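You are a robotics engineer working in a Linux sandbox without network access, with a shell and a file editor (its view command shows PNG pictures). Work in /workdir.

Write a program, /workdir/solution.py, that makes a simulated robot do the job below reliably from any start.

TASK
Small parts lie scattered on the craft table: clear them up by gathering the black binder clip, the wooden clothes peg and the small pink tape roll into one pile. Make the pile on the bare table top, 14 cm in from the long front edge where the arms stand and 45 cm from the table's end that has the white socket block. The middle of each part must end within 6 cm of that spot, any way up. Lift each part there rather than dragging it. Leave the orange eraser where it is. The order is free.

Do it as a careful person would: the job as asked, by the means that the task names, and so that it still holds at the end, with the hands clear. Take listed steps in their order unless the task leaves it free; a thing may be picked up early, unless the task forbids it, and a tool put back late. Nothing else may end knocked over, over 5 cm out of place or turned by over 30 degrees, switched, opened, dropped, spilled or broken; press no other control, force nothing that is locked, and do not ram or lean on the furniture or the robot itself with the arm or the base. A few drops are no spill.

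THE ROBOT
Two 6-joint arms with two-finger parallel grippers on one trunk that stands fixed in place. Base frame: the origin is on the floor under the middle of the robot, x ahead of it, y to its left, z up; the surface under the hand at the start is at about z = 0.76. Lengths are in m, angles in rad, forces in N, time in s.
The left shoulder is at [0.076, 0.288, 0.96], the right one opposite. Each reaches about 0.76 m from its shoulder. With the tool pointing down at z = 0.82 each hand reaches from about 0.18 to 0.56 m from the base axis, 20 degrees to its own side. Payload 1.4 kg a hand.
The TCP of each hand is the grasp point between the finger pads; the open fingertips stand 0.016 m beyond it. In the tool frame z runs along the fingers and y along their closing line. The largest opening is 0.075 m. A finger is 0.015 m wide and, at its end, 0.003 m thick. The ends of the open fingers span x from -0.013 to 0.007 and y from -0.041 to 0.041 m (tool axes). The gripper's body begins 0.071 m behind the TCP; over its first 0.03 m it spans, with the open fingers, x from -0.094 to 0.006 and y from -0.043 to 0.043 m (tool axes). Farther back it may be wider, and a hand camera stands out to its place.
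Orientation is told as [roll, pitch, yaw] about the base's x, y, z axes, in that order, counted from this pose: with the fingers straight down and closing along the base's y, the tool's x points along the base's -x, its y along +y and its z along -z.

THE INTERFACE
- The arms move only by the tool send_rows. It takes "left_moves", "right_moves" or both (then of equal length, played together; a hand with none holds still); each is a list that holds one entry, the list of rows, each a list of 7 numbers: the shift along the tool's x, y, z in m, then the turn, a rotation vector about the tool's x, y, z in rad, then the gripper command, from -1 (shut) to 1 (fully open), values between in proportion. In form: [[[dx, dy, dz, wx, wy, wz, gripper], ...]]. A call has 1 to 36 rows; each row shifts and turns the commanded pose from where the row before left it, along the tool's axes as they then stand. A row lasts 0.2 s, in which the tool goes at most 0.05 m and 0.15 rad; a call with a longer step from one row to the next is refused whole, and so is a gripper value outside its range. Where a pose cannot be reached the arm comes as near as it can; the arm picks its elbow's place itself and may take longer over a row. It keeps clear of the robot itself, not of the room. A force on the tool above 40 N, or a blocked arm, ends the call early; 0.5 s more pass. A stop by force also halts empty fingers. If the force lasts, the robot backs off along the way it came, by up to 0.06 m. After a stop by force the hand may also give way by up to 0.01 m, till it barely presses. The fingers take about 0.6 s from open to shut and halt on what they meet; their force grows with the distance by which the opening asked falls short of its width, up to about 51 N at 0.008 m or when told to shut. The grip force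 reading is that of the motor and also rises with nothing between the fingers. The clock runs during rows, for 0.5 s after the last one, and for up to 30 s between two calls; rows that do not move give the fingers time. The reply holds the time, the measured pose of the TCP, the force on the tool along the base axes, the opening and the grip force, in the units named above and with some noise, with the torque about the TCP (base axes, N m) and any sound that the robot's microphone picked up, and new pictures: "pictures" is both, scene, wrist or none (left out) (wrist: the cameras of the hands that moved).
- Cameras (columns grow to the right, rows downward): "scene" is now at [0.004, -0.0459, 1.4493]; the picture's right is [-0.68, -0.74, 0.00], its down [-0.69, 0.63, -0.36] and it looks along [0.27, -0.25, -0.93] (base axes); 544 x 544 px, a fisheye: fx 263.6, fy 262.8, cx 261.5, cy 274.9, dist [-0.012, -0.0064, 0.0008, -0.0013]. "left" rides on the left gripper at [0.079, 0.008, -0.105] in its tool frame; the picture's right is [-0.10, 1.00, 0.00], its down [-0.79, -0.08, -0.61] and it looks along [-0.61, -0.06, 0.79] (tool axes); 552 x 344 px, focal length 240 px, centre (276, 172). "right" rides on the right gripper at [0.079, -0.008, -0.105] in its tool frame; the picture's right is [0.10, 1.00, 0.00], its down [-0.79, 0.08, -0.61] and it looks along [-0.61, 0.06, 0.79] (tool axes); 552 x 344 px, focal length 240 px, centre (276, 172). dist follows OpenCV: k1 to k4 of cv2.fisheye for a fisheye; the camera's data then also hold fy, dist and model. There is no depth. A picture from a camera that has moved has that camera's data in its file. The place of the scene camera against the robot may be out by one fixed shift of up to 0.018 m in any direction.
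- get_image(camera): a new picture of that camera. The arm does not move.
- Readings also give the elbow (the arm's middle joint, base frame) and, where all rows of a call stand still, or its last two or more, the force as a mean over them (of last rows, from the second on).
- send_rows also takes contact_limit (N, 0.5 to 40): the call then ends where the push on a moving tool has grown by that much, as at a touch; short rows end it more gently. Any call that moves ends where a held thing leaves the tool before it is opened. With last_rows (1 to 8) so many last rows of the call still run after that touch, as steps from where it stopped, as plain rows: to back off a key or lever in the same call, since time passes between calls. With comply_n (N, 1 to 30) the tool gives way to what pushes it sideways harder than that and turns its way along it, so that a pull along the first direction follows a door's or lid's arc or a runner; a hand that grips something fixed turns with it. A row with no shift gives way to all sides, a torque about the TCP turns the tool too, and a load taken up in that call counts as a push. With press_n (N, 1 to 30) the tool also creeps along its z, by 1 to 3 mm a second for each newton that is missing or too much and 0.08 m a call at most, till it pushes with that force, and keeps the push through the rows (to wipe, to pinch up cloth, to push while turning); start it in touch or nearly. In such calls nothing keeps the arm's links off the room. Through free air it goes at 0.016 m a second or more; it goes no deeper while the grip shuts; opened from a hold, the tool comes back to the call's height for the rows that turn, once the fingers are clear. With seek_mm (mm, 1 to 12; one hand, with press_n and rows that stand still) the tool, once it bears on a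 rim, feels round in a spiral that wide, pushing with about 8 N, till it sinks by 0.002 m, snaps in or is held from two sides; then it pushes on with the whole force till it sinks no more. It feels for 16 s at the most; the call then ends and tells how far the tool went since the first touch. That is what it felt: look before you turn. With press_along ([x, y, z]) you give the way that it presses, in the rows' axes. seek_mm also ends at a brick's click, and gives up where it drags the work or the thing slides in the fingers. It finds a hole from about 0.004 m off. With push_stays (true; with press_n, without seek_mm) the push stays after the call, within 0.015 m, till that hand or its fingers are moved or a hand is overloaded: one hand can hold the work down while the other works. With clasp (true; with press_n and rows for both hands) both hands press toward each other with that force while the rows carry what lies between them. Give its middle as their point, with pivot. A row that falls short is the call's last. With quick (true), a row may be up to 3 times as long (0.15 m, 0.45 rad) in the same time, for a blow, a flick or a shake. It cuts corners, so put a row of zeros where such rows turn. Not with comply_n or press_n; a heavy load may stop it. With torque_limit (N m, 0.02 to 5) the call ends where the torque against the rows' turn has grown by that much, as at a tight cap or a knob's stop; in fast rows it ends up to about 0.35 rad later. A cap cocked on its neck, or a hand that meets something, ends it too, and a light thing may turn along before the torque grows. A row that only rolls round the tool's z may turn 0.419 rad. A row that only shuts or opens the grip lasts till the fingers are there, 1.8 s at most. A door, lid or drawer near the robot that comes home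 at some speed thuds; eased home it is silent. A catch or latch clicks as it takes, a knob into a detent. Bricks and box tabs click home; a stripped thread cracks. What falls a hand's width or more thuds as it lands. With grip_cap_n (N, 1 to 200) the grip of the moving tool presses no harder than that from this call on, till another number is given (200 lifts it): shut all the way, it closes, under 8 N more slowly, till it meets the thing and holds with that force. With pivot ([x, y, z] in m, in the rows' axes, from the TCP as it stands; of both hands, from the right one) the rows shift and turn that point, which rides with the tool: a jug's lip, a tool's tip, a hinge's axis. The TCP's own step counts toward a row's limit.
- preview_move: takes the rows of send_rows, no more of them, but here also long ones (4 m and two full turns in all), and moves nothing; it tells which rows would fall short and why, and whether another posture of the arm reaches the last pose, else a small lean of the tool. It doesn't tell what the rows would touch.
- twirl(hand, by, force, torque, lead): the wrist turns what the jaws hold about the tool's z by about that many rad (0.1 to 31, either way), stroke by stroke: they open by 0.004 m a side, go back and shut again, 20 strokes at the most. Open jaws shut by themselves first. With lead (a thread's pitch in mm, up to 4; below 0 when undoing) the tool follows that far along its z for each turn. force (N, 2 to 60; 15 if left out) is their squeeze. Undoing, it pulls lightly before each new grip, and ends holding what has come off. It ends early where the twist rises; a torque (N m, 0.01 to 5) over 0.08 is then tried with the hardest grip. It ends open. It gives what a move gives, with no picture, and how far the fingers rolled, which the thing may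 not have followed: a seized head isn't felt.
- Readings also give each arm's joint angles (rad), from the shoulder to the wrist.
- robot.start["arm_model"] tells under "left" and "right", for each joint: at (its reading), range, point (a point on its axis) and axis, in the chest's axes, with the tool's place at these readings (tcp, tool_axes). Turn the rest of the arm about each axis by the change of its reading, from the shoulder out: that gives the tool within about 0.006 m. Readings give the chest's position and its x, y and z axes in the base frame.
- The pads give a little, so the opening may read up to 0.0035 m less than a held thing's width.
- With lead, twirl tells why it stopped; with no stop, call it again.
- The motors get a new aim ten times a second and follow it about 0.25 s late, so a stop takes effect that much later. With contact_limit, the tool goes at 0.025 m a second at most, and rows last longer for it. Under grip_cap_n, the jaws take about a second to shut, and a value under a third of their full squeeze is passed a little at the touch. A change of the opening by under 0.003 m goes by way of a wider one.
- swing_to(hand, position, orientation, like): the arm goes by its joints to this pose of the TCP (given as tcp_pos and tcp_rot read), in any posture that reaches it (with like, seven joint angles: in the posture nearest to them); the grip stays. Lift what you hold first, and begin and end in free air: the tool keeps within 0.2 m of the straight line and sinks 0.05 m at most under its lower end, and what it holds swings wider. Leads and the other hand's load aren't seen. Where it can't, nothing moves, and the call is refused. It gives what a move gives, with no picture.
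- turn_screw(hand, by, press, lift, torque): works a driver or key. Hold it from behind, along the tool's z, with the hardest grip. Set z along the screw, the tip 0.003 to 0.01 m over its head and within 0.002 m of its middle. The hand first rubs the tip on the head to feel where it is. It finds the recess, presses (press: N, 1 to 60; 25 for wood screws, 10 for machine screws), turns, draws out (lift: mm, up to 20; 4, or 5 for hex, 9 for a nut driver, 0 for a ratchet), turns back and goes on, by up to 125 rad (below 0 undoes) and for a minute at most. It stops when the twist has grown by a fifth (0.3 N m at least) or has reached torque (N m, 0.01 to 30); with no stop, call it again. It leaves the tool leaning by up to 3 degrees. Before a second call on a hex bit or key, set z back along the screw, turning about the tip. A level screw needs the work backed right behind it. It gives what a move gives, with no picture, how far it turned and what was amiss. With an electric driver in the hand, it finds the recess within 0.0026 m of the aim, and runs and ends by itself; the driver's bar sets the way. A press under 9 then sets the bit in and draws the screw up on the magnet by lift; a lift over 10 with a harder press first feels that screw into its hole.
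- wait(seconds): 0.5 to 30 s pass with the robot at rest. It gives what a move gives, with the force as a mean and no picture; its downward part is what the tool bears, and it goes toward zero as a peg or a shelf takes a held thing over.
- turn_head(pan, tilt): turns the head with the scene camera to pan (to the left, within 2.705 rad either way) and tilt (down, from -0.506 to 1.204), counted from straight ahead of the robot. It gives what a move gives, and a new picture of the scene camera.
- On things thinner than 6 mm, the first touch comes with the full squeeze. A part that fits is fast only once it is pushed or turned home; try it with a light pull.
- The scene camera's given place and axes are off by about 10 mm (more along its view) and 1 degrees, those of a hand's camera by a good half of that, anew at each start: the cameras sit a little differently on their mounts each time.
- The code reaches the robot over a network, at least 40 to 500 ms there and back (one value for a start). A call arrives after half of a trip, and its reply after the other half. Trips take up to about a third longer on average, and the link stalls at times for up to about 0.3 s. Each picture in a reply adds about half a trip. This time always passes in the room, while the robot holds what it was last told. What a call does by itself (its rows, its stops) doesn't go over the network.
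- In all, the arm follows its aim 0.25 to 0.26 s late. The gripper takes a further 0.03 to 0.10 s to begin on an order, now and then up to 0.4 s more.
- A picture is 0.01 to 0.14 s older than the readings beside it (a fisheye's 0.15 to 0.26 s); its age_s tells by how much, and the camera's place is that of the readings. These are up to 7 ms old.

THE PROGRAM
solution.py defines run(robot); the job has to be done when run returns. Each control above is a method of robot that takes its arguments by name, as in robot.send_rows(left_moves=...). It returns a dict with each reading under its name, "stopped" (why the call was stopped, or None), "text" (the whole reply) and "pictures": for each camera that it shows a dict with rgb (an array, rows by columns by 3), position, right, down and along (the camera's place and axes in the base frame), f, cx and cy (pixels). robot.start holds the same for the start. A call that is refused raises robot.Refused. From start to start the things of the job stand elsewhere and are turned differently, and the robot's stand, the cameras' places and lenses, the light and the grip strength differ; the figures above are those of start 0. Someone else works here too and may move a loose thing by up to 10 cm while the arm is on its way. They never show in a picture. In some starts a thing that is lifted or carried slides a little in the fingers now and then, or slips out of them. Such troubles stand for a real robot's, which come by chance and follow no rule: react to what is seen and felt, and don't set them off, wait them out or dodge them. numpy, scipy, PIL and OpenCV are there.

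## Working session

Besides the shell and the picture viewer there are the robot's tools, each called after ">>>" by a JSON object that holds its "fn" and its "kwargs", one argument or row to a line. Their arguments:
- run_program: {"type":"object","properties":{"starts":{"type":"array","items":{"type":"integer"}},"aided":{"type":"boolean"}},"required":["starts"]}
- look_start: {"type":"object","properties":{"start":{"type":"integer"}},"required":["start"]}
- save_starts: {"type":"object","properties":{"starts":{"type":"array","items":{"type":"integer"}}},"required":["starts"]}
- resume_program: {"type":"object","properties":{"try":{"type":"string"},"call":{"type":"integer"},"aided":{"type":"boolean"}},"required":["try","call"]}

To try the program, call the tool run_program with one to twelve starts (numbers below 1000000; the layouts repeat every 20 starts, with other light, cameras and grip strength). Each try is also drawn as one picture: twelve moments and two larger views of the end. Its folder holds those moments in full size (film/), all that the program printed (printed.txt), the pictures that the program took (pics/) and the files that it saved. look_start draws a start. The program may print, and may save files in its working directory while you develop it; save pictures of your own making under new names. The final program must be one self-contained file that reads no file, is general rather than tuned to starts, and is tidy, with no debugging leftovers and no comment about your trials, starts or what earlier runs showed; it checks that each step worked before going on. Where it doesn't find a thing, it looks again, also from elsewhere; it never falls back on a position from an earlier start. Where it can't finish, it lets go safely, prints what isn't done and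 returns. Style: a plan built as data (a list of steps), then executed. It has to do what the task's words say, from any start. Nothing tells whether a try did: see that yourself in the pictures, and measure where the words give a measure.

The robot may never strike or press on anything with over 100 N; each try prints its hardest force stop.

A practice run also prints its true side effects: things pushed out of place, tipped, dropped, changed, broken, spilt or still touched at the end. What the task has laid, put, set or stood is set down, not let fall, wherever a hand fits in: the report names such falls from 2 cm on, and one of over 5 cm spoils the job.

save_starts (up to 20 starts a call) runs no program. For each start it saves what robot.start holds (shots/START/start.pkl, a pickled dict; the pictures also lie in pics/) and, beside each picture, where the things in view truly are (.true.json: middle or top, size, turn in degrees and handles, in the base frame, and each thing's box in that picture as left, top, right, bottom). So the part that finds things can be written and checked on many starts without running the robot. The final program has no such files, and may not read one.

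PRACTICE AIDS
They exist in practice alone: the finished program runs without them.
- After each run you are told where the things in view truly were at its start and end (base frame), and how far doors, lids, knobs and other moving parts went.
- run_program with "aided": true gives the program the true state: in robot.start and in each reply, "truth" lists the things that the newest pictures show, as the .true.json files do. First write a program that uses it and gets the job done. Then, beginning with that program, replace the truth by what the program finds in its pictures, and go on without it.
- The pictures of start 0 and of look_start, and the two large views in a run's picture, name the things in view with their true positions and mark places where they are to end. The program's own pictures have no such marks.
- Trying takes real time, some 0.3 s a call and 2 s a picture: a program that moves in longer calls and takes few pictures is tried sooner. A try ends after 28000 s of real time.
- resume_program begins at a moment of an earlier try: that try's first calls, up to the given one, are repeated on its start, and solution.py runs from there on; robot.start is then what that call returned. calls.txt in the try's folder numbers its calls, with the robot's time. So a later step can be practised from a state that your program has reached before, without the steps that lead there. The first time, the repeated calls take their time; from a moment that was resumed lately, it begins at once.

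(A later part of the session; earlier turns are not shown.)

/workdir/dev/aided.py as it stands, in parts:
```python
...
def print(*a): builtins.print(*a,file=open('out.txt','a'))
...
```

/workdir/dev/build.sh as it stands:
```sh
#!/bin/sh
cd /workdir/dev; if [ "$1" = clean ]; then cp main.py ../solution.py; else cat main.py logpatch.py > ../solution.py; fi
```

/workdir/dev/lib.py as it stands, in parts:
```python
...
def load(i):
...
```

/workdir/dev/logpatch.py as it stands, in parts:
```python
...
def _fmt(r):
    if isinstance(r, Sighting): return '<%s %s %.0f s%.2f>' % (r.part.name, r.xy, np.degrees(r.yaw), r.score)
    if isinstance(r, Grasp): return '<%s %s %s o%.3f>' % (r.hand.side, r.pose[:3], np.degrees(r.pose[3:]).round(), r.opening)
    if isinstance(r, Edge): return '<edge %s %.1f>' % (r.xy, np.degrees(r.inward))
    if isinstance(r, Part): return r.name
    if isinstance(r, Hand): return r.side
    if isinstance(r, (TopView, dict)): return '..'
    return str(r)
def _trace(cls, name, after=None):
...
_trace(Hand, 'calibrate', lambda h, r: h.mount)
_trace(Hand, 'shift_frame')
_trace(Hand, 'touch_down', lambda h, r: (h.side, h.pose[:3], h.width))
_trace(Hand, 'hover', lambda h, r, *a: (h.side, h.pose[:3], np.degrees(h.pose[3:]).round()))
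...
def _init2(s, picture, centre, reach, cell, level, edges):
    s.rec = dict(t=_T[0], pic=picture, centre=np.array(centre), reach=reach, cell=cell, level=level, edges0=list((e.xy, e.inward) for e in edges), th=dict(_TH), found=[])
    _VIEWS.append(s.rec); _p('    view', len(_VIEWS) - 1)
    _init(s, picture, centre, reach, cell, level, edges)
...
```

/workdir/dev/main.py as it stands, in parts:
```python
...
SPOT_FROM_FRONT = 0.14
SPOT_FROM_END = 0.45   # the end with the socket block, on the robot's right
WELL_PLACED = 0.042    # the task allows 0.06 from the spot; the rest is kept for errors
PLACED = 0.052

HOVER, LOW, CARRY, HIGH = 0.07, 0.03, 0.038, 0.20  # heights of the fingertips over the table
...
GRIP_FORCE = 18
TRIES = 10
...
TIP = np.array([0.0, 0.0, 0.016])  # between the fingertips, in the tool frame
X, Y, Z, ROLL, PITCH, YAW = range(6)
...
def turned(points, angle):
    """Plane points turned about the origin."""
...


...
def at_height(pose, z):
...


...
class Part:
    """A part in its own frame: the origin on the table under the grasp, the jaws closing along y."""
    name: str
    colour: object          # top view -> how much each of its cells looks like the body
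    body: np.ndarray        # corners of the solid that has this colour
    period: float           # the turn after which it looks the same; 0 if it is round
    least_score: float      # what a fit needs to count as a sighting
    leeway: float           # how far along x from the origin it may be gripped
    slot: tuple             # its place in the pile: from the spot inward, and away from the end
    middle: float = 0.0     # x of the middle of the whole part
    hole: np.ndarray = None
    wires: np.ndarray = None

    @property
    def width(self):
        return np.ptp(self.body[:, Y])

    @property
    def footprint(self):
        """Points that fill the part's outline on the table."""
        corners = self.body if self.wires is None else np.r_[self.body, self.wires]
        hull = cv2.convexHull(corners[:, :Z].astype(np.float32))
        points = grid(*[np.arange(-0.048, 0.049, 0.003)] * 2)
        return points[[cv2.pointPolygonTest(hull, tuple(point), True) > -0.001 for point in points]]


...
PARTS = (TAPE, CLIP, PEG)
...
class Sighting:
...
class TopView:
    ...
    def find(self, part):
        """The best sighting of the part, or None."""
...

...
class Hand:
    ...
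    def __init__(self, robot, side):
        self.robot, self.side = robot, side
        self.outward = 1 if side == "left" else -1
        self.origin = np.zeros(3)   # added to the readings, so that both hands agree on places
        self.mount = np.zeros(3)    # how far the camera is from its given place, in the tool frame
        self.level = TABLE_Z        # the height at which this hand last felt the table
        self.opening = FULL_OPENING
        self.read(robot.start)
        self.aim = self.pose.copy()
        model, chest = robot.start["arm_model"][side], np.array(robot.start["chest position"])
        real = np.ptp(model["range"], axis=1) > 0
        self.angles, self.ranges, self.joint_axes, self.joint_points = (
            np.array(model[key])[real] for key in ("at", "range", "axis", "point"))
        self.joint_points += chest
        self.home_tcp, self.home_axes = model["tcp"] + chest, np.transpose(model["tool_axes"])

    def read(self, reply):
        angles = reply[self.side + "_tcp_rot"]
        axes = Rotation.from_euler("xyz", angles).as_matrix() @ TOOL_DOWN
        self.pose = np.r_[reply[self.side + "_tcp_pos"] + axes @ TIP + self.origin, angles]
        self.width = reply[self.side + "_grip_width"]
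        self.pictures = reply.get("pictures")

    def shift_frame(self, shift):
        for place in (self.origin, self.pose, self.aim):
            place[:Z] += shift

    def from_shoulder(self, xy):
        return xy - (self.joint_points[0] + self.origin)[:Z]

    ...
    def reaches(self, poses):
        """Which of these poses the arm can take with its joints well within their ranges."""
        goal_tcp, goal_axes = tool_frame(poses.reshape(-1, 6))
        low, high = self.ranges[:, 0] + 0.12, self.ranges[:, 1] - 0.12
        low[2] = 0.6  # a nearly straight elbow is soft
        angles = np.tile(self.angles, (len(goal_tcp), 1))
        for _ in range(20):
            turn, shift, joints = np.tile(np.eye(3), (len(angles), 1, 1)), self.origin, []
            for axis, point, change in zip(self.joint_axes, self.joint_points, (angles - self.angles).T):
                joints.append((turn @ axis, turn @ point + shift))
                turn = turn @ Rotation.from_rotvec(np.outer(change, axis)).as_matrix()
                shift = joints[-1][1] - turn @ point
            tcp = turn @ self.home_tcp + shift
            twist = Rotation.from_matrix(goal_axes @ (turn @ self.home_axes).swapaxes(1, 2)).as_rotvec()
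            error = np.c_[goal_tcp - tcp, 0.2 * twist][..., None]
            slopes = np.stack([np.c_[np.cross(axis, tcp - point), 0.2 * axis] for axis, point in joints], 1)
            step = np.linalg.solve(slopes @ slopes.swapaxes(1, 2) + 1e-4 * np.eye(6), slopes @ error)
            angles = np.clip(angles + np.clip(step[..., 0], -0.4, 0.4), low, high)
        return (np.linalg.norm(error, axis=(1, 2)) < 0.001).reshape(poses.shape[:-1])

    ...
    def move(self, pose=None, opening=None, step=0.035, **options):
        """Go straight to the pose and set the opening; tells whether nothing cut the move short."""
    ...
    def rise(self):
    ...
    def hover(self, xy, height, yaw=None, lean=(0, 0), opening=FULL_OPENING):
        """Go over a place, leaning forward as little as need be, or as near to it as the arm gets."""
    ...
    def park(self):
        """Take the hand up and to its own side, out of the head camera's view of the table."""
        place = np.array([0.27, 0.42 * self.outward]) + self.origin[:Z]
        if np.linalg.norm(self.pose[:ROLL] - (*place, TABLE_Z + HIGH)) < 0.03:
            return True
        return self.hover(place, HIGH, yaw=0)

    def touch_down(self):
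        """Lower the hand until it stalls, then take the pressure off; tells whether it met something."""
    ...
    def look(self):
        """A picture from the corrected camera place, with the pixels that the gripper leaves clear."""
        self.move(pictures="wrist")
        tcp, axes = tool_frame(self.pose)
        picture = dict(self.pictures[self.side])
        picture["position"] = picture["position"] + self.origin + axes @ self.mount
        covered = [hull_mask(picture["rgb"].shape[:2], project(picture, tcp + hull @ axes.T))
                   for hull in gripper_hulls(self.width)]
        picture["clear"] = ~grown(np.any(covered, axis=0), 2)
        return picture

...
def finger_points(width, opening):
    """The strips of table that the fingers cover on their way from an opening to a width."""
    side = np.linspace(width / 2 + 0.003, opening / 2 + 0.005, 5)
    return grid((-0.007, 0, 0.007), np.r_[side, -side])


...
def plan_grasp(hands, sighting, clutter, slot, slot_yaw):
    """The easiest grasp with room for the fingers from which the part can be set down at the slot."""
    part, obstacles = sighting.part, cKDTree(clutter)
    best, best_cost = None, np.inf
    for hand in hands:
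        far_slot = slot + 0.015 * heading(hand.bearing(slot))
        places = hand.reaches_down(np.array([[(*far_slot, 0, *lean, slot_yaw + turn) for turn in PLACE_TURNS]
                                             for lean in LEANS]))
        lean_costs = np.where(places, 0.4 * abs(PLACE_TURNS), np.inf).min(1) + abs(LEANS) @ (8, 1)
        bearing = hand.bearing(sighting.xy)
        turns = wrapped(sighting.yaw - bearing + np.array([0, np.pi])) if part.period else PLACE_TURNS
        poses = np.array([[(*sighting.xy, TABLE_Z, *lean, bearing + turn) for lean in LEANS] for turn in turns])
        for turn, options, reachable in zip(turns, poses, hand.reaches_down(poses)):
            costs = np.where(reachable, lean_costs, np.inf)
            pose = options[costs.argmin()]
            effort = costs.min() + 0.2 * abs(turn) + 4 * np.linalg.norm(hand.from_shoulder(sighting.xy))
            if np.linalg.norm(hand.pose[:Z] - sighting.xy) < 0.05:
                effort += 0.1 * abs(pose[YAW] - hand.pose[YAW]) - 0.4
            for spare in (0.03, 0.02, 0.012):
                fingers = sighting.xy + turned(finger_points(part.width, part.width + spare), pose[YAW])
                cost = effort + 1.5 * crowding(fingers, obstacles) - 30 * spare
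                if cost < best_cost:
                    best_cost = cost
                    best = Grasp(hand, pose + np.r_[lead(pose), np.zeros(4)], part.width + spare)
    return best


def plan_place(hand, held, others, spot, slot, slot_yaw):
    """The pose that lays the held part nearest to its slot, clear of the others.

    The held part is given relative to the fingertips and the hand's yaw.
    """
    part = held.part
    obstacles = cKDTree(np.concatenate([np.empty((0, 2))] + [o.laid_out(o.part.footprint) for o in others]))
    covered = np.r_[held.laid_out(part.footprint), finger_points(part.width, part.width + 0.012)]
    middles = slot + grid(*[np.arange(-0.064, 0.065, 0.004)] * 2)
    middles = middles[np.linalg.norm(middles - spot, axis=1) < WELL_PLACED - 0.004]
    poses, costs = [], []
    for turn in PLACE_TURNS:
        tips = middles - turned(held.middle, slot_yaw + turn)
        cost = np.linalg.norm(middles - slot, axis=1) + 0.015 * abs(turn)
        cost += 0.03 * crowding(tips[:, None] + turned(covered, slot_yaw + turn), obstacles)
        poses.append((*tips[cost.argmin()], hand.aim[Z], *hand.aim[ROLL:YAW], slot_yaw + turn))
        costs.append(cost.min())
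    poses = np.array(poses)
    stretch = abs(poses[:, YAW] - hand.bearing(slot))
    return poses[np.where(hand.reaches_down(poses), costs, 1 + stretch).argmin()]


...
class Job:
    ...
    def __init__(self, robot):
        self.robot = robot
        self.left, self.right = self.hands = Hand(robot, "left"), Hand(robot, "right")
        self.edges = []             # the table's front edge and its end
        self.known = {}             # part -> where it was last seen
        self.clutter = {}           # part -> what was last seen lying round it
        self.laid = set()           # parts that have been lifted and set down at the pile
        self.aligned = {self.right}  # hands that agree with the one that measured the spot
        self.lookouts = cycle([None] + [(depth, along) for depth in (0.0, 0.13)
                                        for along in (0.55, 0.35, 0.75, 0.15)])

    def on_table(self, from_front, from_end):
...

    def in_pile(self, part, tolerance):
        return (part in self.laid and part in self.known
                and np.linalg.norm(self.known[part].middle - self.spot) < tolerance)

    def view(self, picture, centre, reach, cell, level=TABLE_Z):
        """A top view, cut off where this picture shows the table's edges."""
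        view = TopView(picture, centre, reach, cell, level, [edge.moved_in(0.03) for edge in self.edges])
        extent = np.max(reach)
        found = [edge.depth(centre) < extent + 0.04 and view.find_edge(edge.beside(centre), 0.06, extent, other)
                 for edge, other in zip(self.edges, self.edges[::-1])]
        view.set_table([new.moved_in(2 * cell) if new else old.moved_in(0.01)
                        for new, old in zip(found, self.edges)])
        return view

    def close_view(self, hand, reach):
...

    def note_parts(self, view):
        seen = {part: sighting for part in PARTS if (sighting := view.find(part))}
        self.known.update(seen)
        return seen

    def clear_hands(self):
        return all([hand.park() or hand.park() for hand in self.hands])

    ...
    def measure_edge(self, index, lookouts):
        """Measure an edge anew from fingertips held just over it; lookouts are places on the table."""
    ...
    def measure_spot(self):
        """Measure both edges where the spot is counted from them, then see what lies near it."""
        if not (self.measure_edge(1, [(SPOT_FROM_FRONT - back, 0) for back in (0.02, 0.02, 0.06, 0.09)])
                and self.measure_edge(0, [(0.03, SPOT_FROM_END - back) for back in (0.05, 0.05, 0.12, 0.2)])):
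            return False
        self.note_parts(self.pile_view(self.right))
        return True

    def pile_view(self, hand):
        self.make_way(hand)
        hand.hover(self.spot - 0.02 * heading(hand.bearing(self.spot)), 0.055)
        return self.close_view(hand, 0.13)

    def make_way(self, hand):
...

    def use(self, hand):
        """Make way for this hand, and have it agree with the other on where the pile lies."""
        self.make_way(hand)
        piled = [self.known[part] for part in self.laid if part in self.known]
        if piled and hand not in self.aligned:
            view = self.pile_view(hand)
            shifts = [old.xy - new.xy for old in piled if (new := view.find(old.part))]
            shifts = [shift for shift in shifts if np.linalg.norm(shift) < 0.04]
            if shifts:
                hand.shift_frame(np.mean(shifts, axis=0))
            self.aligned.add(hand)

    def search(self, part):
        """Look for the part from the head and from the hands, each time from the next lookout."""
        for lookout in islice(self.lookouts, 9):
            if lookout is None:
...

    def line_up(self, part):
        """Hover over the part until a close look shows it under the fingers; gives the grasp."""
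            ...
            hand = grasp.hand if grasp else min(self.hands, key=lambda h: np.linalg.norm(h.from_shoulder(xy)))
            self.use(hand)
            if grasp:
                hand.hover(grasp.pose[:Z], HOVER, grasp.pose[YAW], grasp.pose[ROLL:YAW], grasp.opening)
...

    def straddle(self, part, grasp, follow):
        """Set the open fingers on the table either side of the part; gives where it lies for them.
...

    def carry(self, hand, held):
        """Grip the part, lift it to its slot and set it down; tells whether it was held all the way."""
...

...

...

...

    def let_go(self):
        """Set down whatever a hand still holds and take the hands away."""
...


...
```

View /workdir/runs/007_start22/film.png

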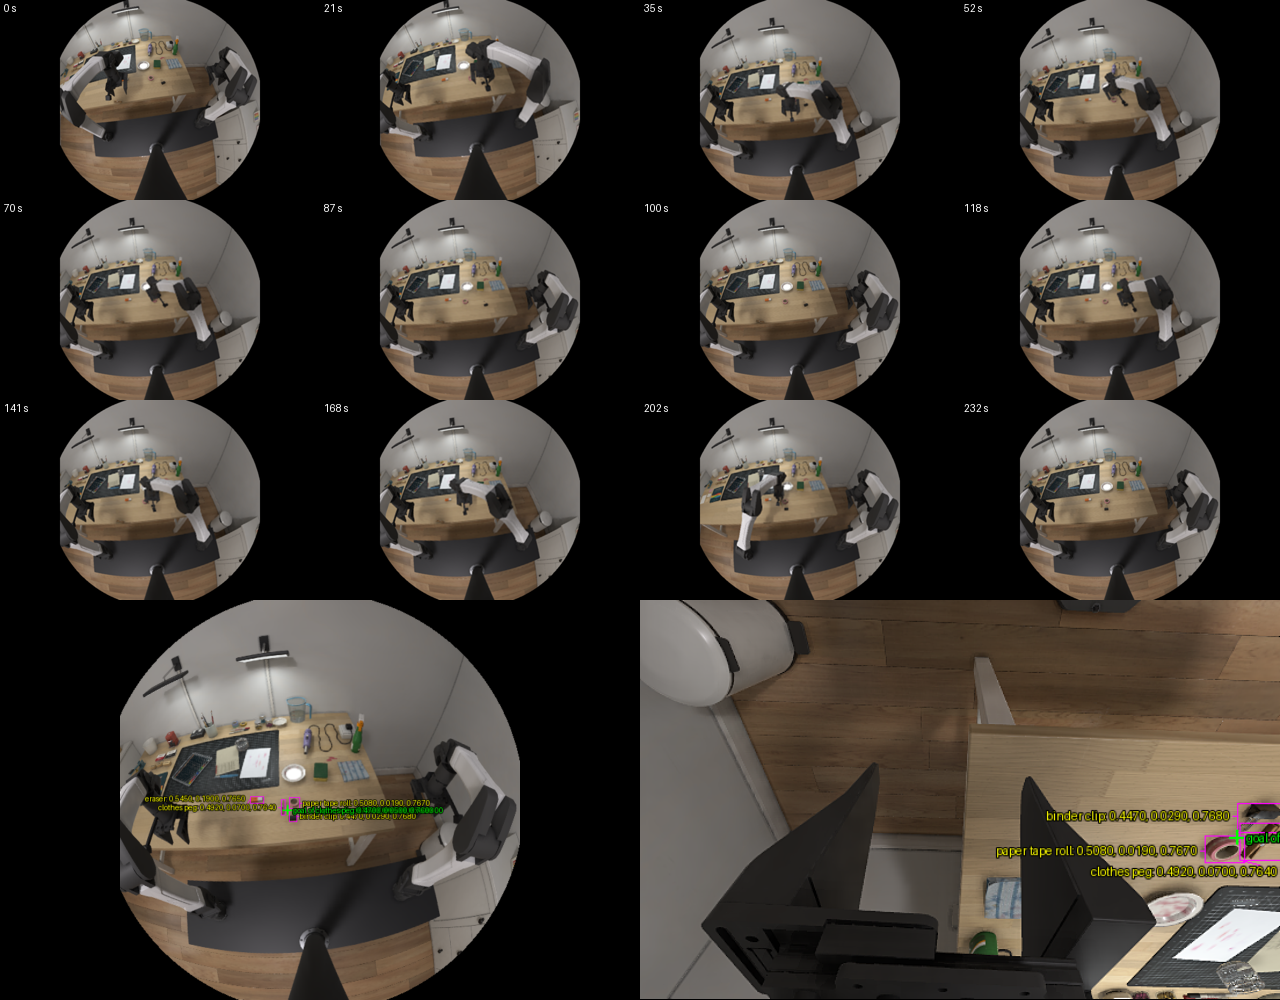

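```bash
cd /workdir; cat > dev/tr.py <<'E'
import pickle,sys,numpy as np
L,V=pickle.load(open('/workdir/runs/%s/log2.pkl'%sys.argv[1],'rb'))
t0,t1=(float(x) for x in sys.argv[2:4]) if len(sys.argv)>2 else (0,1e9)
side=sys.argv[4] if len(sys.argv)>4 else None
for i,(n,kw,o) in enumerate(L):
    if not t0<=o.get('time',-1)<=t1: continue
    s=side or ('left' if 'left_moves' in kw else 'right')
    print(i+1,n,o['time'],s,o[s+'_tcp_pos'],o[s+'_tcp_rot'],o[s+'_grip_width'],o[s+'_wrist_force'],[(t['name'][-4:],np.round(t['centre'],3).tolist(),t.get('yaw')) for t in o.get('truth',[]) if t['name'] in('paper tape roll','binder clip','clothes peg')],o['stopped'] or '')
E
python dev/tr.py 007_start22 150 216; grep -v find_edge runs/007_start21/out.txt | cut -c1-170 | sed -n '14,200p'
```

```text
81 send_rows 153.4 right [0.4555, -0.0283, 0.78] [0.002, -0.265, 0.036] 0.0315 [0.4, -0.8, 0.9] [('roll', [0.506, 0.034, 0.767], -36.0), ('clip', [0.469, -0.032, 0.768], -92.0), (' peg', [0.341, 0.256, 0.764], -102.0)] 
82 send_rows 155.2 right [0.4528, -0.0303, 0.8077] [-0.01, -0.25, 0.04] 0.0315 [0.1, 0.1, -1.9] [('roll', [0.506, 0.034, 0.767], -36.0), ('clip', [0.466, -0.035, 0.795], -92.0), (' peg', [0.341, 0.256, 0.764], -102.0)] 
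83 send_rows 157.1 right [0.4306, 0.0365, 0.8195] [0.004, -0.265, 0.024] 0.0315 [-5.6, -4.7, -0.1] [('roll', [0.506, 0.034, 0.767], -36.0), ('clip', [0.446, 0.03, 0.807], -92.0), (' peg', [0.341, 0.256, 0.764], -102.0)] 
84 send_rows 159.5 right [0.4332, 0.0404, 0.7806] [0.01, -0.274, 0.021] 0.0315 [1.9, 1.4, 3.9] [('roll', [0.506, 0.034, 0.767], -36.0), ('clip', [0.449, 0.033, 0.768], -93.0), (' peg', [0.341, 0.256, 0.764], -102.0)] 
85 send_rows 160.7 right [0.4331, 0.0406, 0.7803] [0.01, -0.272, 0.021] 0.0315 [0.7, 1.6, 5.8] [('roll', [0.506, 0.034, 0.767], -36.0), ('clip', [0.449, 0.033, 0.768], -93.0), (' peg', [0.341, 0.256, 0.764], -102.0)] 
86 send_rows 162.1 right [0.4332, 0.0404, 0.781] [0.01, -0.274, 0.021] 0.0315 [1.7, 1.8, 0.3] [('roll', [0.506, 0.034, 0.767], -36.0), ('clip', [0.449, 0.033, 0.768], -93.0), (' peg', [0.341, 0.256, 0.764], -102.0)] 
87 send_rows 163.7 right [0.4329, 0.0365, 0.7817] [-0.004, -0.269, 0.019] 0.0443 [0.4, 1.0, 0.7] [('roll', [0.506, 0.034, 0.767], -36.0), ('clip', [0.449, 0.033, 0.768], -93.0), (' peg', [0.341, 0.256, 0.764], -102.0)] 
88 send_rows 165.3 right [0.4304, 0.0341, 0.814] [-0.016, -0.255, 0.023] 0.0444 [-3.0, -3.5, -2.3] [('roll', [0.506, 0.034, 0.767], -36.0), ('clip', [0.447, 0.029, 0.768], -92.0), (' peg', [0.341, 0.256, 0.764], -102.0)] 
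89 send_rows 166.9 right [0.4284, 0.0369, 0.8355] [-0.016, -0.253, 0.023] 0.062 [1.9, 0.1, -2.1] [('roll', [0.506, 0.034, 0.767], -36.0), ('clip', [0.447, 0.029, 0.768], -92.0), (' peg', [0.341, 0.256, 0.764], -102.0)] 
90 send_rows 168.2 right [0.4284, 0.037, 0.8356] [-0.016, -0.253, 0.023] 0.062 [0.6, 0.8, -1.7] [('roll', [0.506, 0.034, 0.767], -36.0), ('clip', [0.447, 0.029, 0.768], -92.0), (' peg', [0.341, 0.256, 0.764], -102.0)] 
91 send_rows 173.5 right [0.2691, -0.4199, 0.9782] [-0.007, -0.007, 0.002] 0.0748 [-0.6, 0.4, 0.3] [('roll', [0.506, 0.034, 0.767], -36.0), ('clip', [0.447, 0.029, 0.768], -92.0), (' peg', [0.341, 0.256, 0.764], -102.0)] 
92 send_rows 176.4 left [0.3117, 0.1962, 0.84] [0.006, -0.157, 1.051] 0.0421 [-3.1, 1.9, 0.4] [('roll', [0.506, 0.034, 0.767], -36.0), ('clip', [0.447, 0.029, 0.768], -92.0), (' peg', [0.341, 0.256, 0.764], -102.0)] 
93 send_rows 177.6 left [0.3118, 0.1962, 0.84] [0.004, -0.157, 1.051] 0.0421 [-2.9, 2.8, 0.4] [('roll', [0.506, 0.034, 0.767], -36.0), ('clip', [0.447, 0.029, 0.768], -92.0), (' peg', [0.341, 0.256, 0.764], -102.0)] 
94 send_rows 180.2 left [0.3445, 0.2512, 0.8412] [0.003, -0.168, 1.339] 0.0421 [-4.3, 0.0, -0.8] [('roll', [0.506, 0.034, 0.767], -36.0), ('clip', [0.447, 0.029, 0.768], -92.0), (' peg', [0.341, 0.256, 0.764], -102.0)] 
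95 send_rows 181.4 left [0.3446, 0.2513, 0.8413] [0.003, -0.168, 1.339] 0.0421 [-2.8, 1.0, 0.3] [('roll', [0.506, 0.034, 0.767], -36.0), ('clip', [0.447, 0.029, 0.768], -92.0), (' peg', [0.341, 0.256, 0.764], -102.0)] 
96 send_rows 184.0 left [0.3488, 0.2558, 0.8031] [-0.005, -0.168, 1.373] 0.0421 [-0.1, -0.8, 0.9] [('roll', [0.506, 0.034, 0.767], -36.0), ('clip', [0.447, 0.029, 0.768], -92.0), (' peg', [0.341, 0.256, 0.764], -102.0)] 
97 send_rows 185.2 left [0.3487, 0.2558, 0.803] [-0.005, -0.168, 1.373] 0.0421 [0.5, 0.3, 1.3] [('roll', [0.506, 0.034, 0.767], -36.0), ('clip', [0.447, 0.029, 0.768], -92.0), (' peg', [0.341, 0.256, 0.764], -102.0)] 
98 send_rows 186.9 left [0.3426, 0.2577, 0.7998] [0.01, -0.168, 1.381] 0.0421 [1.6, -1.4, -0.6] [('roll', [0.506, 0.034, 0.767], -36.0), ('clip', [0.447, 0.029, 0.768], -92.0), (' peg', [0.341, 0.256, 0.764], -102.0)] 
99 send_rows 189.0 left [0.3449, 0.2578, 0.7771] [-0.005, -0.168, 1.384] 0.0419 [-2.3, 0.1, 9.8] [('roll', [0.506, 0.034, 0.767], -36.0), ('clip', [0.447, 0.029, 0.768], -92.0), (' peg', [0.341, 0.256, 0.764], -102.0)] 
100 send_rows 190.2 left [0.3449, 0.2575, 0.7766] [-0.005, -0.168, 1.384] 0.0418 [-4.3, 0.0, 14.9] [('roll', [0.506, 0.034, 0.767], -36.0), ('clip', [0.447, 0.029, 0.768], -92.0), (' peg', [0.341, 0.256, 0.764], -102.0)] 
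101 send_rows 191.5 left [0.345, 0.2575, 0.7775] [-0.005, -0.166, 1.384] 0.0417 [-1.0, -0.5, 5.3] [('roll', [0.506, 0.034, 0.767], -36.0), ('clip', [0.447, 0.029, 0.768], -92.0), (' peg', [0.341, 0.256, 0.764], -102.0)] 
102 send_rows 192.7 left [0.345, 0.2575, 0.7775] [-0.005, -0.166, 1.384] 0.0417 [-1.1, -0.1, 5.7] [('roll', [0.506, 0.034, 0.767], -36.0), ('clip', [0.447, 0.029, 0.768], -92.0), (' peg', [0.341, 0.256, 0.764], -102.0)] 
103 send_rows 196.4 left [0.3538, 0.256, 0.7772] [-0.04, -0.165, 1.4] 0.0119 [0.0, -0.3, 2.0] [('roll', [0.506, 0.034, 0.767], -36.0), ('clip', [0.447, 0.029, 0.768], -92.0), (' peg', [0.353, 0.253, 0.765], -101.0)] 
104 send_rows 198.2 left [0.3388, 0.2567, 0.8051] [0.017, -0.161, 1.388] 0.0118 [0.0, 0.5, -2.1] [('roll', [0.506, 0.034, 0.767], -36.0), ('clip', [0.447, 0.029, 0.768], -92.0), (' peg', [0.337, 0.255, 0.792], -101.0)] 
105 send_rows 201.8 left [0.4903, 0.0617, 0.8142] [-0.003, -0.178, 0.032] 0.0118 [-7.1, 3.8, -0.8] [('roll', [0.506, 0.034, 0.767], -36.0), ('clip', [0.447, 0.029, 0.768], -92.0), (' peg', [0.491, 0.071, 0.799], -179.0)] 
106 send_rows 204.0 left [0.4911, 0.0602, 0.779] [-0.005, -0.182, 0.03] 0.0118 [0.5, -0.4, 3.3] [('roll', [0.506, 0.034, 0.767], -36.0), ('clip', [0.447, 0.029, 0.768], -92.0), (' peg', [0.492, 0.07, 0.765], -179.0)] 
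107 send_rows 205.2 left [0.4913, 0.0602, 0.7779] [-0.007, -0.183, 0.03] 0.0118 [2.0, -0.1, 6.3] [('roll', [0.506, 0.034, 0.767], -36.0), ('clip', [0.447, 0.029, 0.768], -92.0), (' peg', [0.492, 0.07, 0.765], -179.0)] 
108 send_rows 206.4 left [0.4911, 0.0604, 0.779] [-0.007, -0.183, 0.03] 0.0118 [0.4, 0.3, -0.2] [('roll', [0.506, 0.034, 0.767], -36.0), ('clip', [0.447, 0.029, 0.768], -92.0), (' peg', [0.492, 0.07, 0.765], -179.0)] 
109 send_rows 208.2 left [0.4916, 0.0606, 0.7793] [-0.005, -0.185, 0.032] 0.0236 [2.6, -0.4, 1.4] [('roll', [0.508, 0.019, 0.767], -31.0), ('clip', [0.447, 0.029, 0.768], -92.0), (' peg', [0.492, 0.07, 0.764], -179.0)] 
110 send_rows 210.0 left [0.4854, 0.0634, 0.8092] [0.009, -0.155, 0.025] 0.0236 [0.4, -0.4, -1.9] [('roll', [0.508, 0.019, 0.767], -31.0), ('clip', [0.447, 0.029, 0.768], -92.0), (' peg', [0.492, 0.07, 0.764], -179.0)] 
111 send_rows 211.7 left [0.4812, 0.063, 0.8303] [0.008, -0.154, 0.033] 0.0417 [-0.7, 0.8, -2.2] [('roll', [0.508, 0.019, 0.767], -31.0), ('clip', [0.447, 0.029, 0.768], -92.0), (' peg', [0.492, 0.07, 0.764], -179.0)] 
112 send_rows 213.0 left [0.4813, 0.0629, 0.8305] [0.008, -0.154, 0.033] 0.0417 [0.7, 1.2, -1.6] [('roll', [0.508, 0.019, 0.767], -31.0), ('clip', [0.447, 0.029, 0.768], -92.0), (' peg', [0.492, 0.07, 0.764], -179.0)] 
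113 send_rows 214.9 left [0.497, 0.0569, 0.8464] [-0.007, -0.187, 0.008] 0.0333 [0.4, -0.1, 0.6] [('roll', [0.508, 0.019, 0.767], -31.0), ('clip', [0.447, 0.029, 0.768], -92.0), (' peg', [0.492, 0.07, 0.764], -179.0)] 
  28.9 > measure_spot
  32.3     hover [ 0.5   -0.481] 0.05 -> True ('right', array([ 0.498, -0.483,  0.814]), array([-0., -5.,  1.]))
  33.4     view 1
  34.7     hover [ 0.5   -0.451] 0.05 -> True ('right', array([ 0.5  , -0.452,  0.813]), array([ 0., -1.,  1.]))
  35.8     view 2
  39.4     hover [ 0.403 -0.054] 0.05 -> True ('right', array([ 0.399, -0.052,  0.811]), array([ 1., -0.,  1.]))
  40.5     view 3
  41.8     hover [ 0.416 -0.054] 0.05 -> True ('right', array([ 0.412, -0.049,  0.812]), array([ 1., -0.,  1.]))
  43.0     view 4
  45.3     hover [ 0.509 -0.012] 0.055 -> True ('right', array([ 0.51 , -0.012,  0.82 ]), array([ -0., -15.,  32.]))
  46.4     view 5
  46.4     find tape roll None true <tape roll [ 0.621 -0.031] -108 s0.00> err None
  46.4     find binder clip None true <binder clip [ 0.525 -0.258] -47 s0.00> err None
  46.4     find clothes peg None true <clothes peg [0.455 0.105] 54 s0.00> err None
  46.4 < measure_spot -> True ('spot', array([ 0.526, -0.002]), 'goal', array([0.52, 0.  ]))
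  46.4 > gather tape roll
  46.4 > line_up tape roll
  46.4 > search tape roll
  51.0     hover [ 0.27 -0.42] 0.2 -> True ('right', array([ 0.269, -0.417,  0.955]), array([ 0.,  1., -0.]))
  51.0     view 6
  51.0     find tape roll <tape roll [ 0.623 -0.049] 0 s0.27> true <tape roll [ 0.621 -0.031] -108 s0.00> err [  2. -18.]
  51.0     find binder clip <binder clip [ 0.531 -0.285] 313 s0.62> true <binder clip [ 0.525 -0.258] -47 s0.00> err [  6. -27.]
  51.0     find clothes peg <clothes peg [0.449 0.087] 52 s0.36> true <clothes peg [0.455 0.105] 54 s0.00> err [ -6. -18.]
  51.0 < search tape roll -> True 
  56.9     hover [ 0.627 -0.048] 0.07 0.41885869697385525 [ 0.    -0.611] 0.073 -> True ('right', array([ 0.632, -0.052,  0.838]), array([  0., -36.,  23.]))
  58.0     view 7
  58.0     find tape roll <tape roll [ 0.634 -0.013] 0 s0.37> true <tape roll [ 0.621 -0.031] -108 s0.00> err [13. 18.]
  60.1     hover [ 0.638 -0.011] 0.07 0.4633299057574043 [ 0.    -0.698] 0.073 -> True ('right', array([ 0.641, -0.013,  0.838]), array([  0., -40.,  26.]))
  61.3     view 8
  61.3     find tape roll <tape roll [ 0.636 -0.012] 0 s0.35> true <tape roll [ 0.621 -0.031] -108 s0.00> err [15. 19.]
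  66.6     hover [ 0.27 -0.42] 0.2 -> True ('right', array([ 0.272, -0.418,  0.952]), array([0., 0., 0.]))
  70.9     hover [ 0.64  -0.016] 0.07 -0.7579039179766414 [ 0.122 -0.698] 0.073 -> True ('left', array([ 0.642, -0.014,  0.839]), array([  7., -46., -43.]))
  72.0     view 9
  72.0     find tape roll <tape roll [ 0.623 -0.04 ] 0 s0.34> true <tape roll [ 0.621 -0.031] -108 s0.00> err [ 2. -9.]
  77.3     hover [0.27 0.42] 0.2 -> True ('left', array([0.266, 0.418, 0.955]), array([-0.,  1.,  0.]))
  81.5     hover [ 0.627 -0.038] 0.07 0.43218647683967665 [ 0.    -0.611] 0.073 -> True ('right', array([ 0.629, -0.041,  0.837]), array([  0., -36.,  24.]))
  82.6     view 10
  82.6     find tape roll <tape roll [ 0.634 -0.014] 0 s0.35> true <tape roll [ 0.621 -0.031] -108 s0.00> err [13. 17.]
  84.6     hover [ 0.638 -0.012] 0.07 0.46238830790737334 [ 0.    -0.698] 0.073 -> True ('right', array([ 0.64 , -0.015,  0.836]), array([  0., -40.,  26.]))
  85.7     view 11
  85.7     find tape roll <tape roll [ 0.636 -0.012] 0 s0.32> true <tape roll [ 0.621 -0.031] -108 s0.00> err [15. 19.]
  90.9     hover [ 0.27 -0.42] 0.2 -> True ('right', array([ 0.268, -0.42 ,  0.954]), array([1., 1., 0.]))
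  95.3     hover [ 0.64  -0.015] 0.07 -0.7577000993526481 [ 0.122 -0.698] 0.073 -> True ('left', array([ 0.641, -0.01 ,  0.837]), array([  8., -46., -43.]))
  96.4     view 12
  96.4     find tape roll <tape roll [ 0.624 -0.041] 0 s0.35> true <tape roll [ 0.621 -0.031] -108 s0.00> err [  3. -10.]
  96.4 < line_up tape roll -> None 
  96.4 > line_up tape roll
 101.6     hover [0.27 0.42] 0.2 -> True ('left', array([0.266, 0.418, 0.959]), array([-0.,  0.,  0.]))
 105.7     hover [ 0.628 -0.039] 0.07 0.4307792472565214 [ 0.    -0.611] 0.073 -> True ('right', array([ 0.629, -0.04 ,  0.835]), array([  0., -36.,  24.]))
 106.9     view 13
 106.9     find tape roll <tape roll [ 0.635 -0.014] 0 s0.34> true <tape roll [ 0.621 -0.031] -108 s0.00> err [14. 17.]
 109.2     hover [ 0.64  -0.013] 0.07 0.2004198539299264 [ 0.    -0.698] 0.073 -> True ('right', array([ 0.638, -0.014,  0.821]), array([ -0., -44.,  12.]))
 110.4     view 14
 110.4     find tape roll <tape roll [ 0.632 -0.017] 0 s0.32> true <tape roll [ 0.621 -0.031] -108 s0.00> err [11. 14.]
 110.4 < line_up tape roll -> <right [ 0.637 -0.017  0.76 ] [  7. -40.  -4.] o0.073> 
 110.4 > straddle tape roll <right [ 0.637 -0.017  0.76 ] [  7. -40.  -4.] o0.073>
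 113.9     view 15
 113.9     find tape roll <tape roll [ 0.634 -0.024] 0 s0.36> true <tape roll [ 0.621 -0.031] -108 s0.00> err [13.  7.]
 119.6     touch_down -> True ('right', array([ 0.643, -0.024,  0.776]), 0.075)
 120.7     view 16
 120.7     find tape roll <tape roll [ 0.621 -0.026] 0 s0.66> true <tape roll [ 0.621 -0.031] -108 s0.00> err [-0.  5.]
 127.8     touch_down -> True ('right', array([ 0.627, -0.028,  0.775]), 0.075)
 128.9     view 17
 128.9     find tape roll <tape roll [ 0.619 -0.023] 0 s0.59> true <tape roll [ 0.621 -0.031] -108 s0.00> err [-2.  8.]
 128.9 < straddle tape roll <right [ 0.637 -0.017  0.76 ] [  7. -40.  -4.] o0.073> -> <tape roll [-0.008  0.   ] 0 s0.00> 
 128.9 > carry right <tape roll [-0.008  0.   ] 0 s0.00>
 140.6     touch_down -> True ('right', array([ 0.568, -0.01 ,  0.774]), 0.0411)
 140.6 < carry right <tape roll [-0.008  0.   ] 0 s0.00> -> True 
 143.6 > line_up tape roll
 146.3     hover [ 0.563 -0.008] 0.07 0.5261968300043047 [ 0.    -0.524] 0.073 -> True ('right', array([ 0.562, -0.006,  0.834]), array([ -0., -31.,  30.]))
 147.4     view 18
 147.4     find tape roll <tape roll [ 0.569 -0.012] 0 s0.75> true <tape roll [ 0.566 -0.018] -101 s0.00> err [3. 6.]
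 147.4 < line_up tape roll -> <right [ 0.572 -0.01   0.76 ] [  0. -30.  30.] o0.073> 
 147.4 > straddle tape roll <right [ 0.572 -0.01   0.76 ] [  0. -30.  30.] o0.073>
 150.8     view 19
 150.8     find tape roll <tape roll [ 0.566 -0.013] 0 s0.67> true <tape roll [ 0.566 -0.018] -101 s0.00> err [0. 5.]
 156.3     touch_down -> True ('right', array([ 0.572, -0.01 ,  0.769]), 0.0738)
 157.4     view 20
 157.4     find tape roll <tape roll [ 0.566 -0.013] 0 s0.57> true <tape roll [ 0.566 -0.018] -101 s0.00> err [-0.  5.]
 157.4 < straddle tape roll <right [ 0.572 -0.01   0.76 ] [  0. -30.  30.] o0.073> -> <tape roll [-0.007  0.   ] 0 s0.00> 
 157.4 > carry right <tape roll [-0.007  0.   ] 0 s0.00>
 169.2     touch_down -> True ('right', array([ 0.563, -0.011,  0.771]), 0.0424)
 169.2 < carry right <tape roll [-0.007  0.   ] 0 s0.00> -> True 
 172.0 > line_up tape roll
 174.7     hover [ 0.559 -0.01 ] 0.07 0.5270924633089933 [ 0.    -0.524] 0.073 -> True ('right', array([ 0.556, -0.009,  0.82 ]), array([  0., -29.,  30.]))
 175.8     view 21
 175.8     find tape roll <tape roll [ 0.561 -0.013] 0 s0.75> true <tape roll [ 0.557 -0.019] -130 s0.00> err [4. 6.]
 175.8 < line_up tape roll -> <right [ 0.564 -0.011  0.76 ] [  0. -30.  30.] o0.073> 
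 175.8 < gather tape roll -> True 
 175.8 > gather binder clip
 175.8 > line_up binder clip
 180.6     hover [ 0.532 -0.287] 0.07 -0.8203047484373348 [ 0.    -0.349] 0.062 -> True ('right', array([ 0.531, -0.286,  0.823]), array([ -0., -19., -46.]))
 181.7     view 22
 181.7     find binder clip <binder clip [ 0.53  -0.263] 311 s0.77> true <binder clip [ 0.525 -0.258] -47 s0.00> err [ 5. -4.]
 183.7     hover [ 0.531 -0.264] 0.07 -0.8552113334772209 [ 0.    -0.349] 0.062 -> True ('right', array([ 0.531, -0.265,  0.828]), array([  0., -20., -49.]))
 184.8     view 23
 184.8     find binder clip <binder clip [ 0.531 -0.259] 311 s0.74> true <binder clip [ 0.525 -0.258] -47 s0.00> err [ 6. -1.]
 184.8 < line_up binder clip -> <right [ 0.533 -0.261  0.76 ] [  0. -20. -49.] o0.062> 
 184.8 > straddle binder clip <right [ 0.533 -0.261  0.76 ] [  0. -20. -49.] o0.062>
 188.7     view 24
 188.7     find binder clip <binder clip [ 0.529 -0.257] 311 s0.66> true <binder clip [ 0.525 -0.258] -47 s0.00> err [4. 2.]
 194.4     touch_down -> True ('right', array([ 0.532, -0.258,  0.764]), 0.0615)
 195.5     view 25
 195.5     find binder clip <binder clip [ 0.531 -0.261] 309 s0.63> true <binder clip [ 0.525 -0.258] -47 s0.00> err [ 5. -3.]
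 195.5 < straddle binder clip <right [ 0.533 -0.261  0.76 ] [  0. -20. -49.] o0.062> -> <binder clip [ 0.002 -0.   ] 0 s0.00> 
 195.5 > carry right <binder clip [ 0.002 -0.   ] 0 s0.00>
 208.8     touch_down -> True ('right', array([ 0.484, -0.013,  0.766]), 0.0313)
 208.8 < carry right <binder clip [ 0.002 -0.   ] 0 s0.00> -> True 
 211.8 > line_up binder clip
 213.3     hover [ 0.488 -0.013] 0.07 0.006999999999999895 [ 0.    -0.349] 0.062 -> True ('right', array([ 0.484, -0.013,  0.825]), array([ -0., -20.,   1.]))
 214.4     view 26
 214.4     find binder clip <binder clip [ 0.487 -0.015] 2 s0.69> true <binder clip [ 0.478 -0.02 ] 2 s0.00> err [9. 4.]
 214.4 < line_up binder clip -> <right [ 0.49  -0.015  0.76 ] [  0. -20.   2.] o0.062> 
 214.4 < gather binder clip -> True 
 214.4 > gather clothes peg
 214.4 > line_up clothes peg
 219.8     hover [ 0.27 -0.42] 0.2 -> True ('right', array([ 0.268, -0.418,  0.957]), array([ 0.,  0., -0.]))
 223.7     hover [0.509 0.009] 0.055 -> True ('left', array([0.51, 0.01, 0.82]), array([  0., -16., -32.]))
 224.9     view 27
 224.9     find binder clip <binder clip [ 0.484 -0.03 ] 4 s0.87> true <binder clip [ 0.478 -0.02 ] 2 s0.00> err [  6. -11.]
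 224.9     find tape roll <tape roll [ 0.562 -0.026] 0 s0.58> true <tape roll [ 0.557 -0.019] -130 s0.00> err [ 5. -7.]
 224.9     shift_frame [0.001 0.014] -> None 
 229.0     hover [0.45  0.088] 0.07 0.9075712110370512 [ 0.    -0.349] 0.041999999999999996 -> True ('left', array([0.45 , 0.088, 0.825]), array([  1., -20.,  51.]))
 230.1     view 28
 230.1     find clothes peg <clothes peg [0.462 0.122] 56 s0.63> true <clothes peg [0.455 0.105] 54 s0.00> err [ 7. 17.]
 232.3     hover [0.464 0.124] 0.07 0.9773843811168244 [ 0.    -0.436] 0.041999999999999996 -> True ('left', array([0.46 , 0.124, 0.826]), array([  1., -24.,  55.]))
 233.4     view 29
 233.4     find clothes peg <clothes peg [0.465 0.124] 56 s0.66> true <clothes peg [0.455 0.105] 54 s0.00> err [10. 19.]
 233.4 < line_up clothes peg -> <left [0.466 0.127 0.76 ] [  0. -25.  56.] o0.042> 
 233.4 > straddle clothes peg <left [0.466 0.127 0.76 ] [  0. -25.  56.] o0.042>
 237.1     view 30
 237.1     find clothes peg <clothes peg [0.462 0.123] 56 s0.68> true <clothes peg [0.455 0.105] 54 s0.00> err [ 7. 18.]
 242.8     touch_down -> True ('left', array([0.466, 0.125, 0.763]), 0.0418)
 243.9     view 31
 243.9     find clothes peg <clothes peg [0.459 0.12 ] 56 s0.55> true <clothes peg [0.455 0.105] 54 s0.00> err [ 4. 15.]
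 243.9 < straddle clothes peg <left [0.466 0.127 0.76 ] [  0. -25.  56.] o0.042> -> <clothes peg [-0.008  0.   ] 0 s0.00> 
 243.9 > carry left <clothes peg [-0.008  0.   ] 0 s0.00>
 256.6     touch_down -> True ('left', array([0.537, 0.026, 0.765]), 0.0114)
 256.6 < carry left <clothes peg [-0.008  0.   ] 0 s0.00> -> True 
 259.5 > line_up clothes peg
 261.0     hover [0.532 0.026] 0.07 0.025999999999999912 [ 0.    -0.436] 0.041999999999999996 -> True ('left', array([0.53 , 0.03 , 0.817]), array([  1., -24.,   1.]))
 262.1     view 32
 262.1     find clothes peg <clothes peg [0.53  0.026] 0 s0.62> true <clothes peg [0.525 0.017] -2 s0.00> err [5. 9.]
 262.1 < line_up clothes peg -> <left [0.533 0.026 0.76 ] [  0. -25.  -0.] o0.032> 
 262.1 < gather clothes peg -> True 
 262.1 > check_pile
 267.1     hover [0.271 0.434] 0.2 -> True ('left', array([0.272, 0.434, 0.96 ]), array([-0.,  1.,  0.]))
 271.3     hover [ 0.509 -0.012] 0.055 -> True ('right', array([ 0.514, -0.014,  0.818]), array([  0., -16.,  32.]))
 272.4     view 33
 272.4     find tape roll <tape roll [ 0.56  -0.011] 0 s0.63> true <tape roll [ 0.557 -0.019] -130 s0.00> err [3. 8.]
 272.4     find binder clip <binder clip [ 0.483 -0.011] 0 s0.95> true <binder clip [ 0.478 -0.02 ] 2 s0.00> err [5. 9.]
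 272.4     find clothes peg <clothes peg [0.528 0.024] 0 s0.67> true <clothes peg [0.525 0.017] -2 s0.00> err [3. 7.]
 272.4 < check_pile -> True 
 277.8     hover [ 0.27 -0.42] 0.2 -> True ('right', array([ 0.268, -0.418,  0.956]), array([0., 0., 0.]))
```

```bash
cd /workdir/dev; cp main.py main_v1.py; python - <<'E'
s=open('main.py').read()
def rep(a,b,n=1):
    global s
    assert s.count(a)>=1,a
    s=s.replace(a,b)
def between(a,b,new):
    global s
    i=s.index(a);j=s.index(b,i);s=s[:i]+new+s[j:]
rep('''WELL_PLACED = 0.042    # the task allows 0.06 from the spot; the rest is kept for errors
PLACED = 0.052
''','''PILE_RADIUS = 0.044    # the task allows 0.06 from the spot; the rest is kept for errors
''')
rep('''        self.origin = np.zeros(3)   # added to the readings, so that both hands agree on places
''','')
rep(' + axes @ TIP + self.origin, angles]',' + axes @ TIP, angles]')
between('    def shift_frame','    def from_shoulder','')
rep('xy - (self.joint_points[0] + self.origin)[:Z]','xy - self.joint_points[0, :Z]')
rep('(len(angles), 1, 1)), self.origin, []','(len(angles), 1, 1)), np.zeros(3), []')
rep('0.42 * self.outward]) + self.origin[:Z]','0.42 * self.outward])')
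rep('picture["position"] + self.origin + axes','picture["position"] + axes')
rep('< WELL_PLACED - 0.004]','< PILE_RADIUS - 0.008]')
rep('opening / 2 + 0.005, 5)','opening / 2 + 0.007, 6)')
rep('''            if np.linalg.norm(hand.pose[:Z] - sighting.xy) < 0.05:
                effort += 0.1 * abs(pose[YAW] - hand.pose[YAW]) - 0.4
''','''            if np.linalg.norm(hand.pose[:Z] - sighting.xy) < 0.05:
                effort += 0.1 * abs(pose[YAW] - hand.pose[YAW]) - 1.2
''')
between('        self.laid = set()','        self.lookouts','''        self.laid = {}              # part -> where it was set down in the pile
        self.hand = self.right      # the hand at work; the other one is parked
''')
between('    def in_pile(self','    def view(self','')
between('    def note_parts(self','    def clear_hands','''    def use(self, hand):
        (self.left if hand is self.right else self.right).park()
        self.hand = hand

''')
between('''        if not (self.measure_edge(1''','    def search(self','''        return all([self.measure_edge(1, [(SPOT_FROM_FRONT - back, 0) for back in (0.02, 0.02, 0.06, 0.09)]),
                    self.measure_edge(0, [(0.03, SPOT_FROM_END - back) for back in (0.05, 0.05, 0.12, 0.2)])])

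    def look_at_pile(self):
        """The parts near the hand, and by how much the hand sees the pile shifted as a whole."""
        view = self.close_view(self.hand, 0.13)
        seen = {part: sighting for part in PARTS if (sighting := view.find(part))}
        shifts = [seen[part].xy - self.laid[part].xy for part in seen if part in self.laid]
        shifts = [shift for shift in shifts if np.linalg.norm(shift) < 0.028]
        return seen, np.median(shifts, axis=0) if shifts else np.zeros(2)

    def piled(self, over):
        """The laid parts that a look from over this place shows to be in the pile."""
        self.hand.hover(over, 0.055, yaw=self.edges[0].inward)
        seen, shift = self.look_at_pile()
        self.known.update(seen)
        return [part for part in seen if part in self.laid
                and np.linalg.norm(seen[part].middle - shift - self.spot) < PILE_RADIUS]

''')
rep('"""Measure both edges where the spot is counted from them, then see what lies near it."""','"""Measure both edges where the spot is counted from them."""')
rep('self.make_way(hand)\n                hand.hover(self.on_table(*lookout), HIGH','self.use(hand)\n                hand.hover(self.on_table(*lookout), HIGH')
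between('    def carry(self','    def let_go','''    def carry(self, held):
        """Grip the part, lift it to the pile and set it down there, for as long as it stays held."""
        hand, part = self.hand, held.part
        slot, inward = self.slot(part)
        hand.move(opening=0, grip_cap_n=GRIP_FORCE)
        gripped = hand.width

        def holding():
            return max(0.005, gripped - 0.006) < hand.width < part.width + 0.006

        def in_hand():
            yaw = hand.pose[YAW]
            return Sighting(part, hand.pose[:Z] + turned(held.xy, yaw), yaw + held.yaw)

        if holding():
            hand.move(at_height(hand.aim, hand.aim[Z] + CARRY), step=0.012)
        if holding():
            beside = self.spot + turned((0, 0.06 * hand.outward), inward)
            hand.move(plan_place(hand, held, [], beside, beside, inward), step=0.025)
        if holding():
            seen, shift = self.look_at_pile()
            others = {other: old.shifted(shift) for other, old in self.laid.items()} | seen
            others.pop(part, None)
            hand.move(plan_place(hand, held, others.values(), self.spot + shift, slot + shift, inward), step=0.02)
            if holding() and hand.touch_down() and holding():
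                self.laid[part] = in_hand().shifted(-shift)
        self.known[part] = in_hand()
        hand.move(opening=max(hand.width, part.width) + 0.012)

    def gather(self, part):
        """Bring the part to the pile, trying again until a close look shows it lying there."""
        for attempt in range(TRIES + 1):
            if part in self.laid and part in self.piled(self.laid[part].xy):
                return True
            self.laid.pop(part, None)
            if attempt < TRIES and (grasp := self.line_up(part)):
                if held := self.straddle(part, grasp, follow=0.06 if attempt else 0.03):
                    self.carry(held)
                self.hand.rise()
            self.clutter.pop(part, None)
        return False

    def check_pile(self):
        """Look the whole pile over and put right any part that is not in it."""
        for _ in range(2):
            self.use(self.right)
            piled = self.piled(self.spot)
            done = all([self.gather(part) for part in PARTS if part not in piled])
            if len(piled) == len(PARTS):
                break
        return done

''')
rep('''    @property
    def middle(self):
        return self.xy + self.part''','''    def shifted(self, shift):
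        return Sighting(self.part, self.xy + shift, self.yaw)

    @property
    def middle(self):
        return self.xy + self.part''')
open('main.py','w').write(s)
l=open('logpatch.py').read()
l=l.replace("_trace(Hand, 'shift_frame')\n","_trace(Job, 'look_at_pile', lambda j, r: r[1])\n_trace(Job, 'piled', lambda j, r, *a: [p.name for p in r])\n")
l=l.replace("    if isinstance(r, (TopView, dict)): return '..'","    if isinstance(r, (TopView, dict, list)) or isinstance(r, tuple) and isinstance(r[0], dict): return '..'")
l=l.replace("(h.side, h.pose[:3], h.width))","(h.side, h.pose[:3], 'aim', h.aim[:2], h.width))")
l=l.replace("th=dict(_TH), found=[])","th=dict(_TH), found=[], call=len(_LOG) - 1)")
open('logpatch.py','w').write(l)
E
./build.sh; cd ..; python -c "import solution"; grep -n "make_way\|PLACED\|origin\b" dev/main.py
```

```text
38:    """Plane points turned about the origin."""
135:    """A part in its own frame: the origin on the table under the grasp, the jaws closing along y."""
141:    leeway: float           # how far along x from the origin it may be gripped
198:        self.origin = np.asarray(centre) - reach
200:        self.xy = self.origin + cell * np.stack(np.indices(shape), -1)
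245:        return ((xy - self.origin) / self.cell)[:, ::-1]
```

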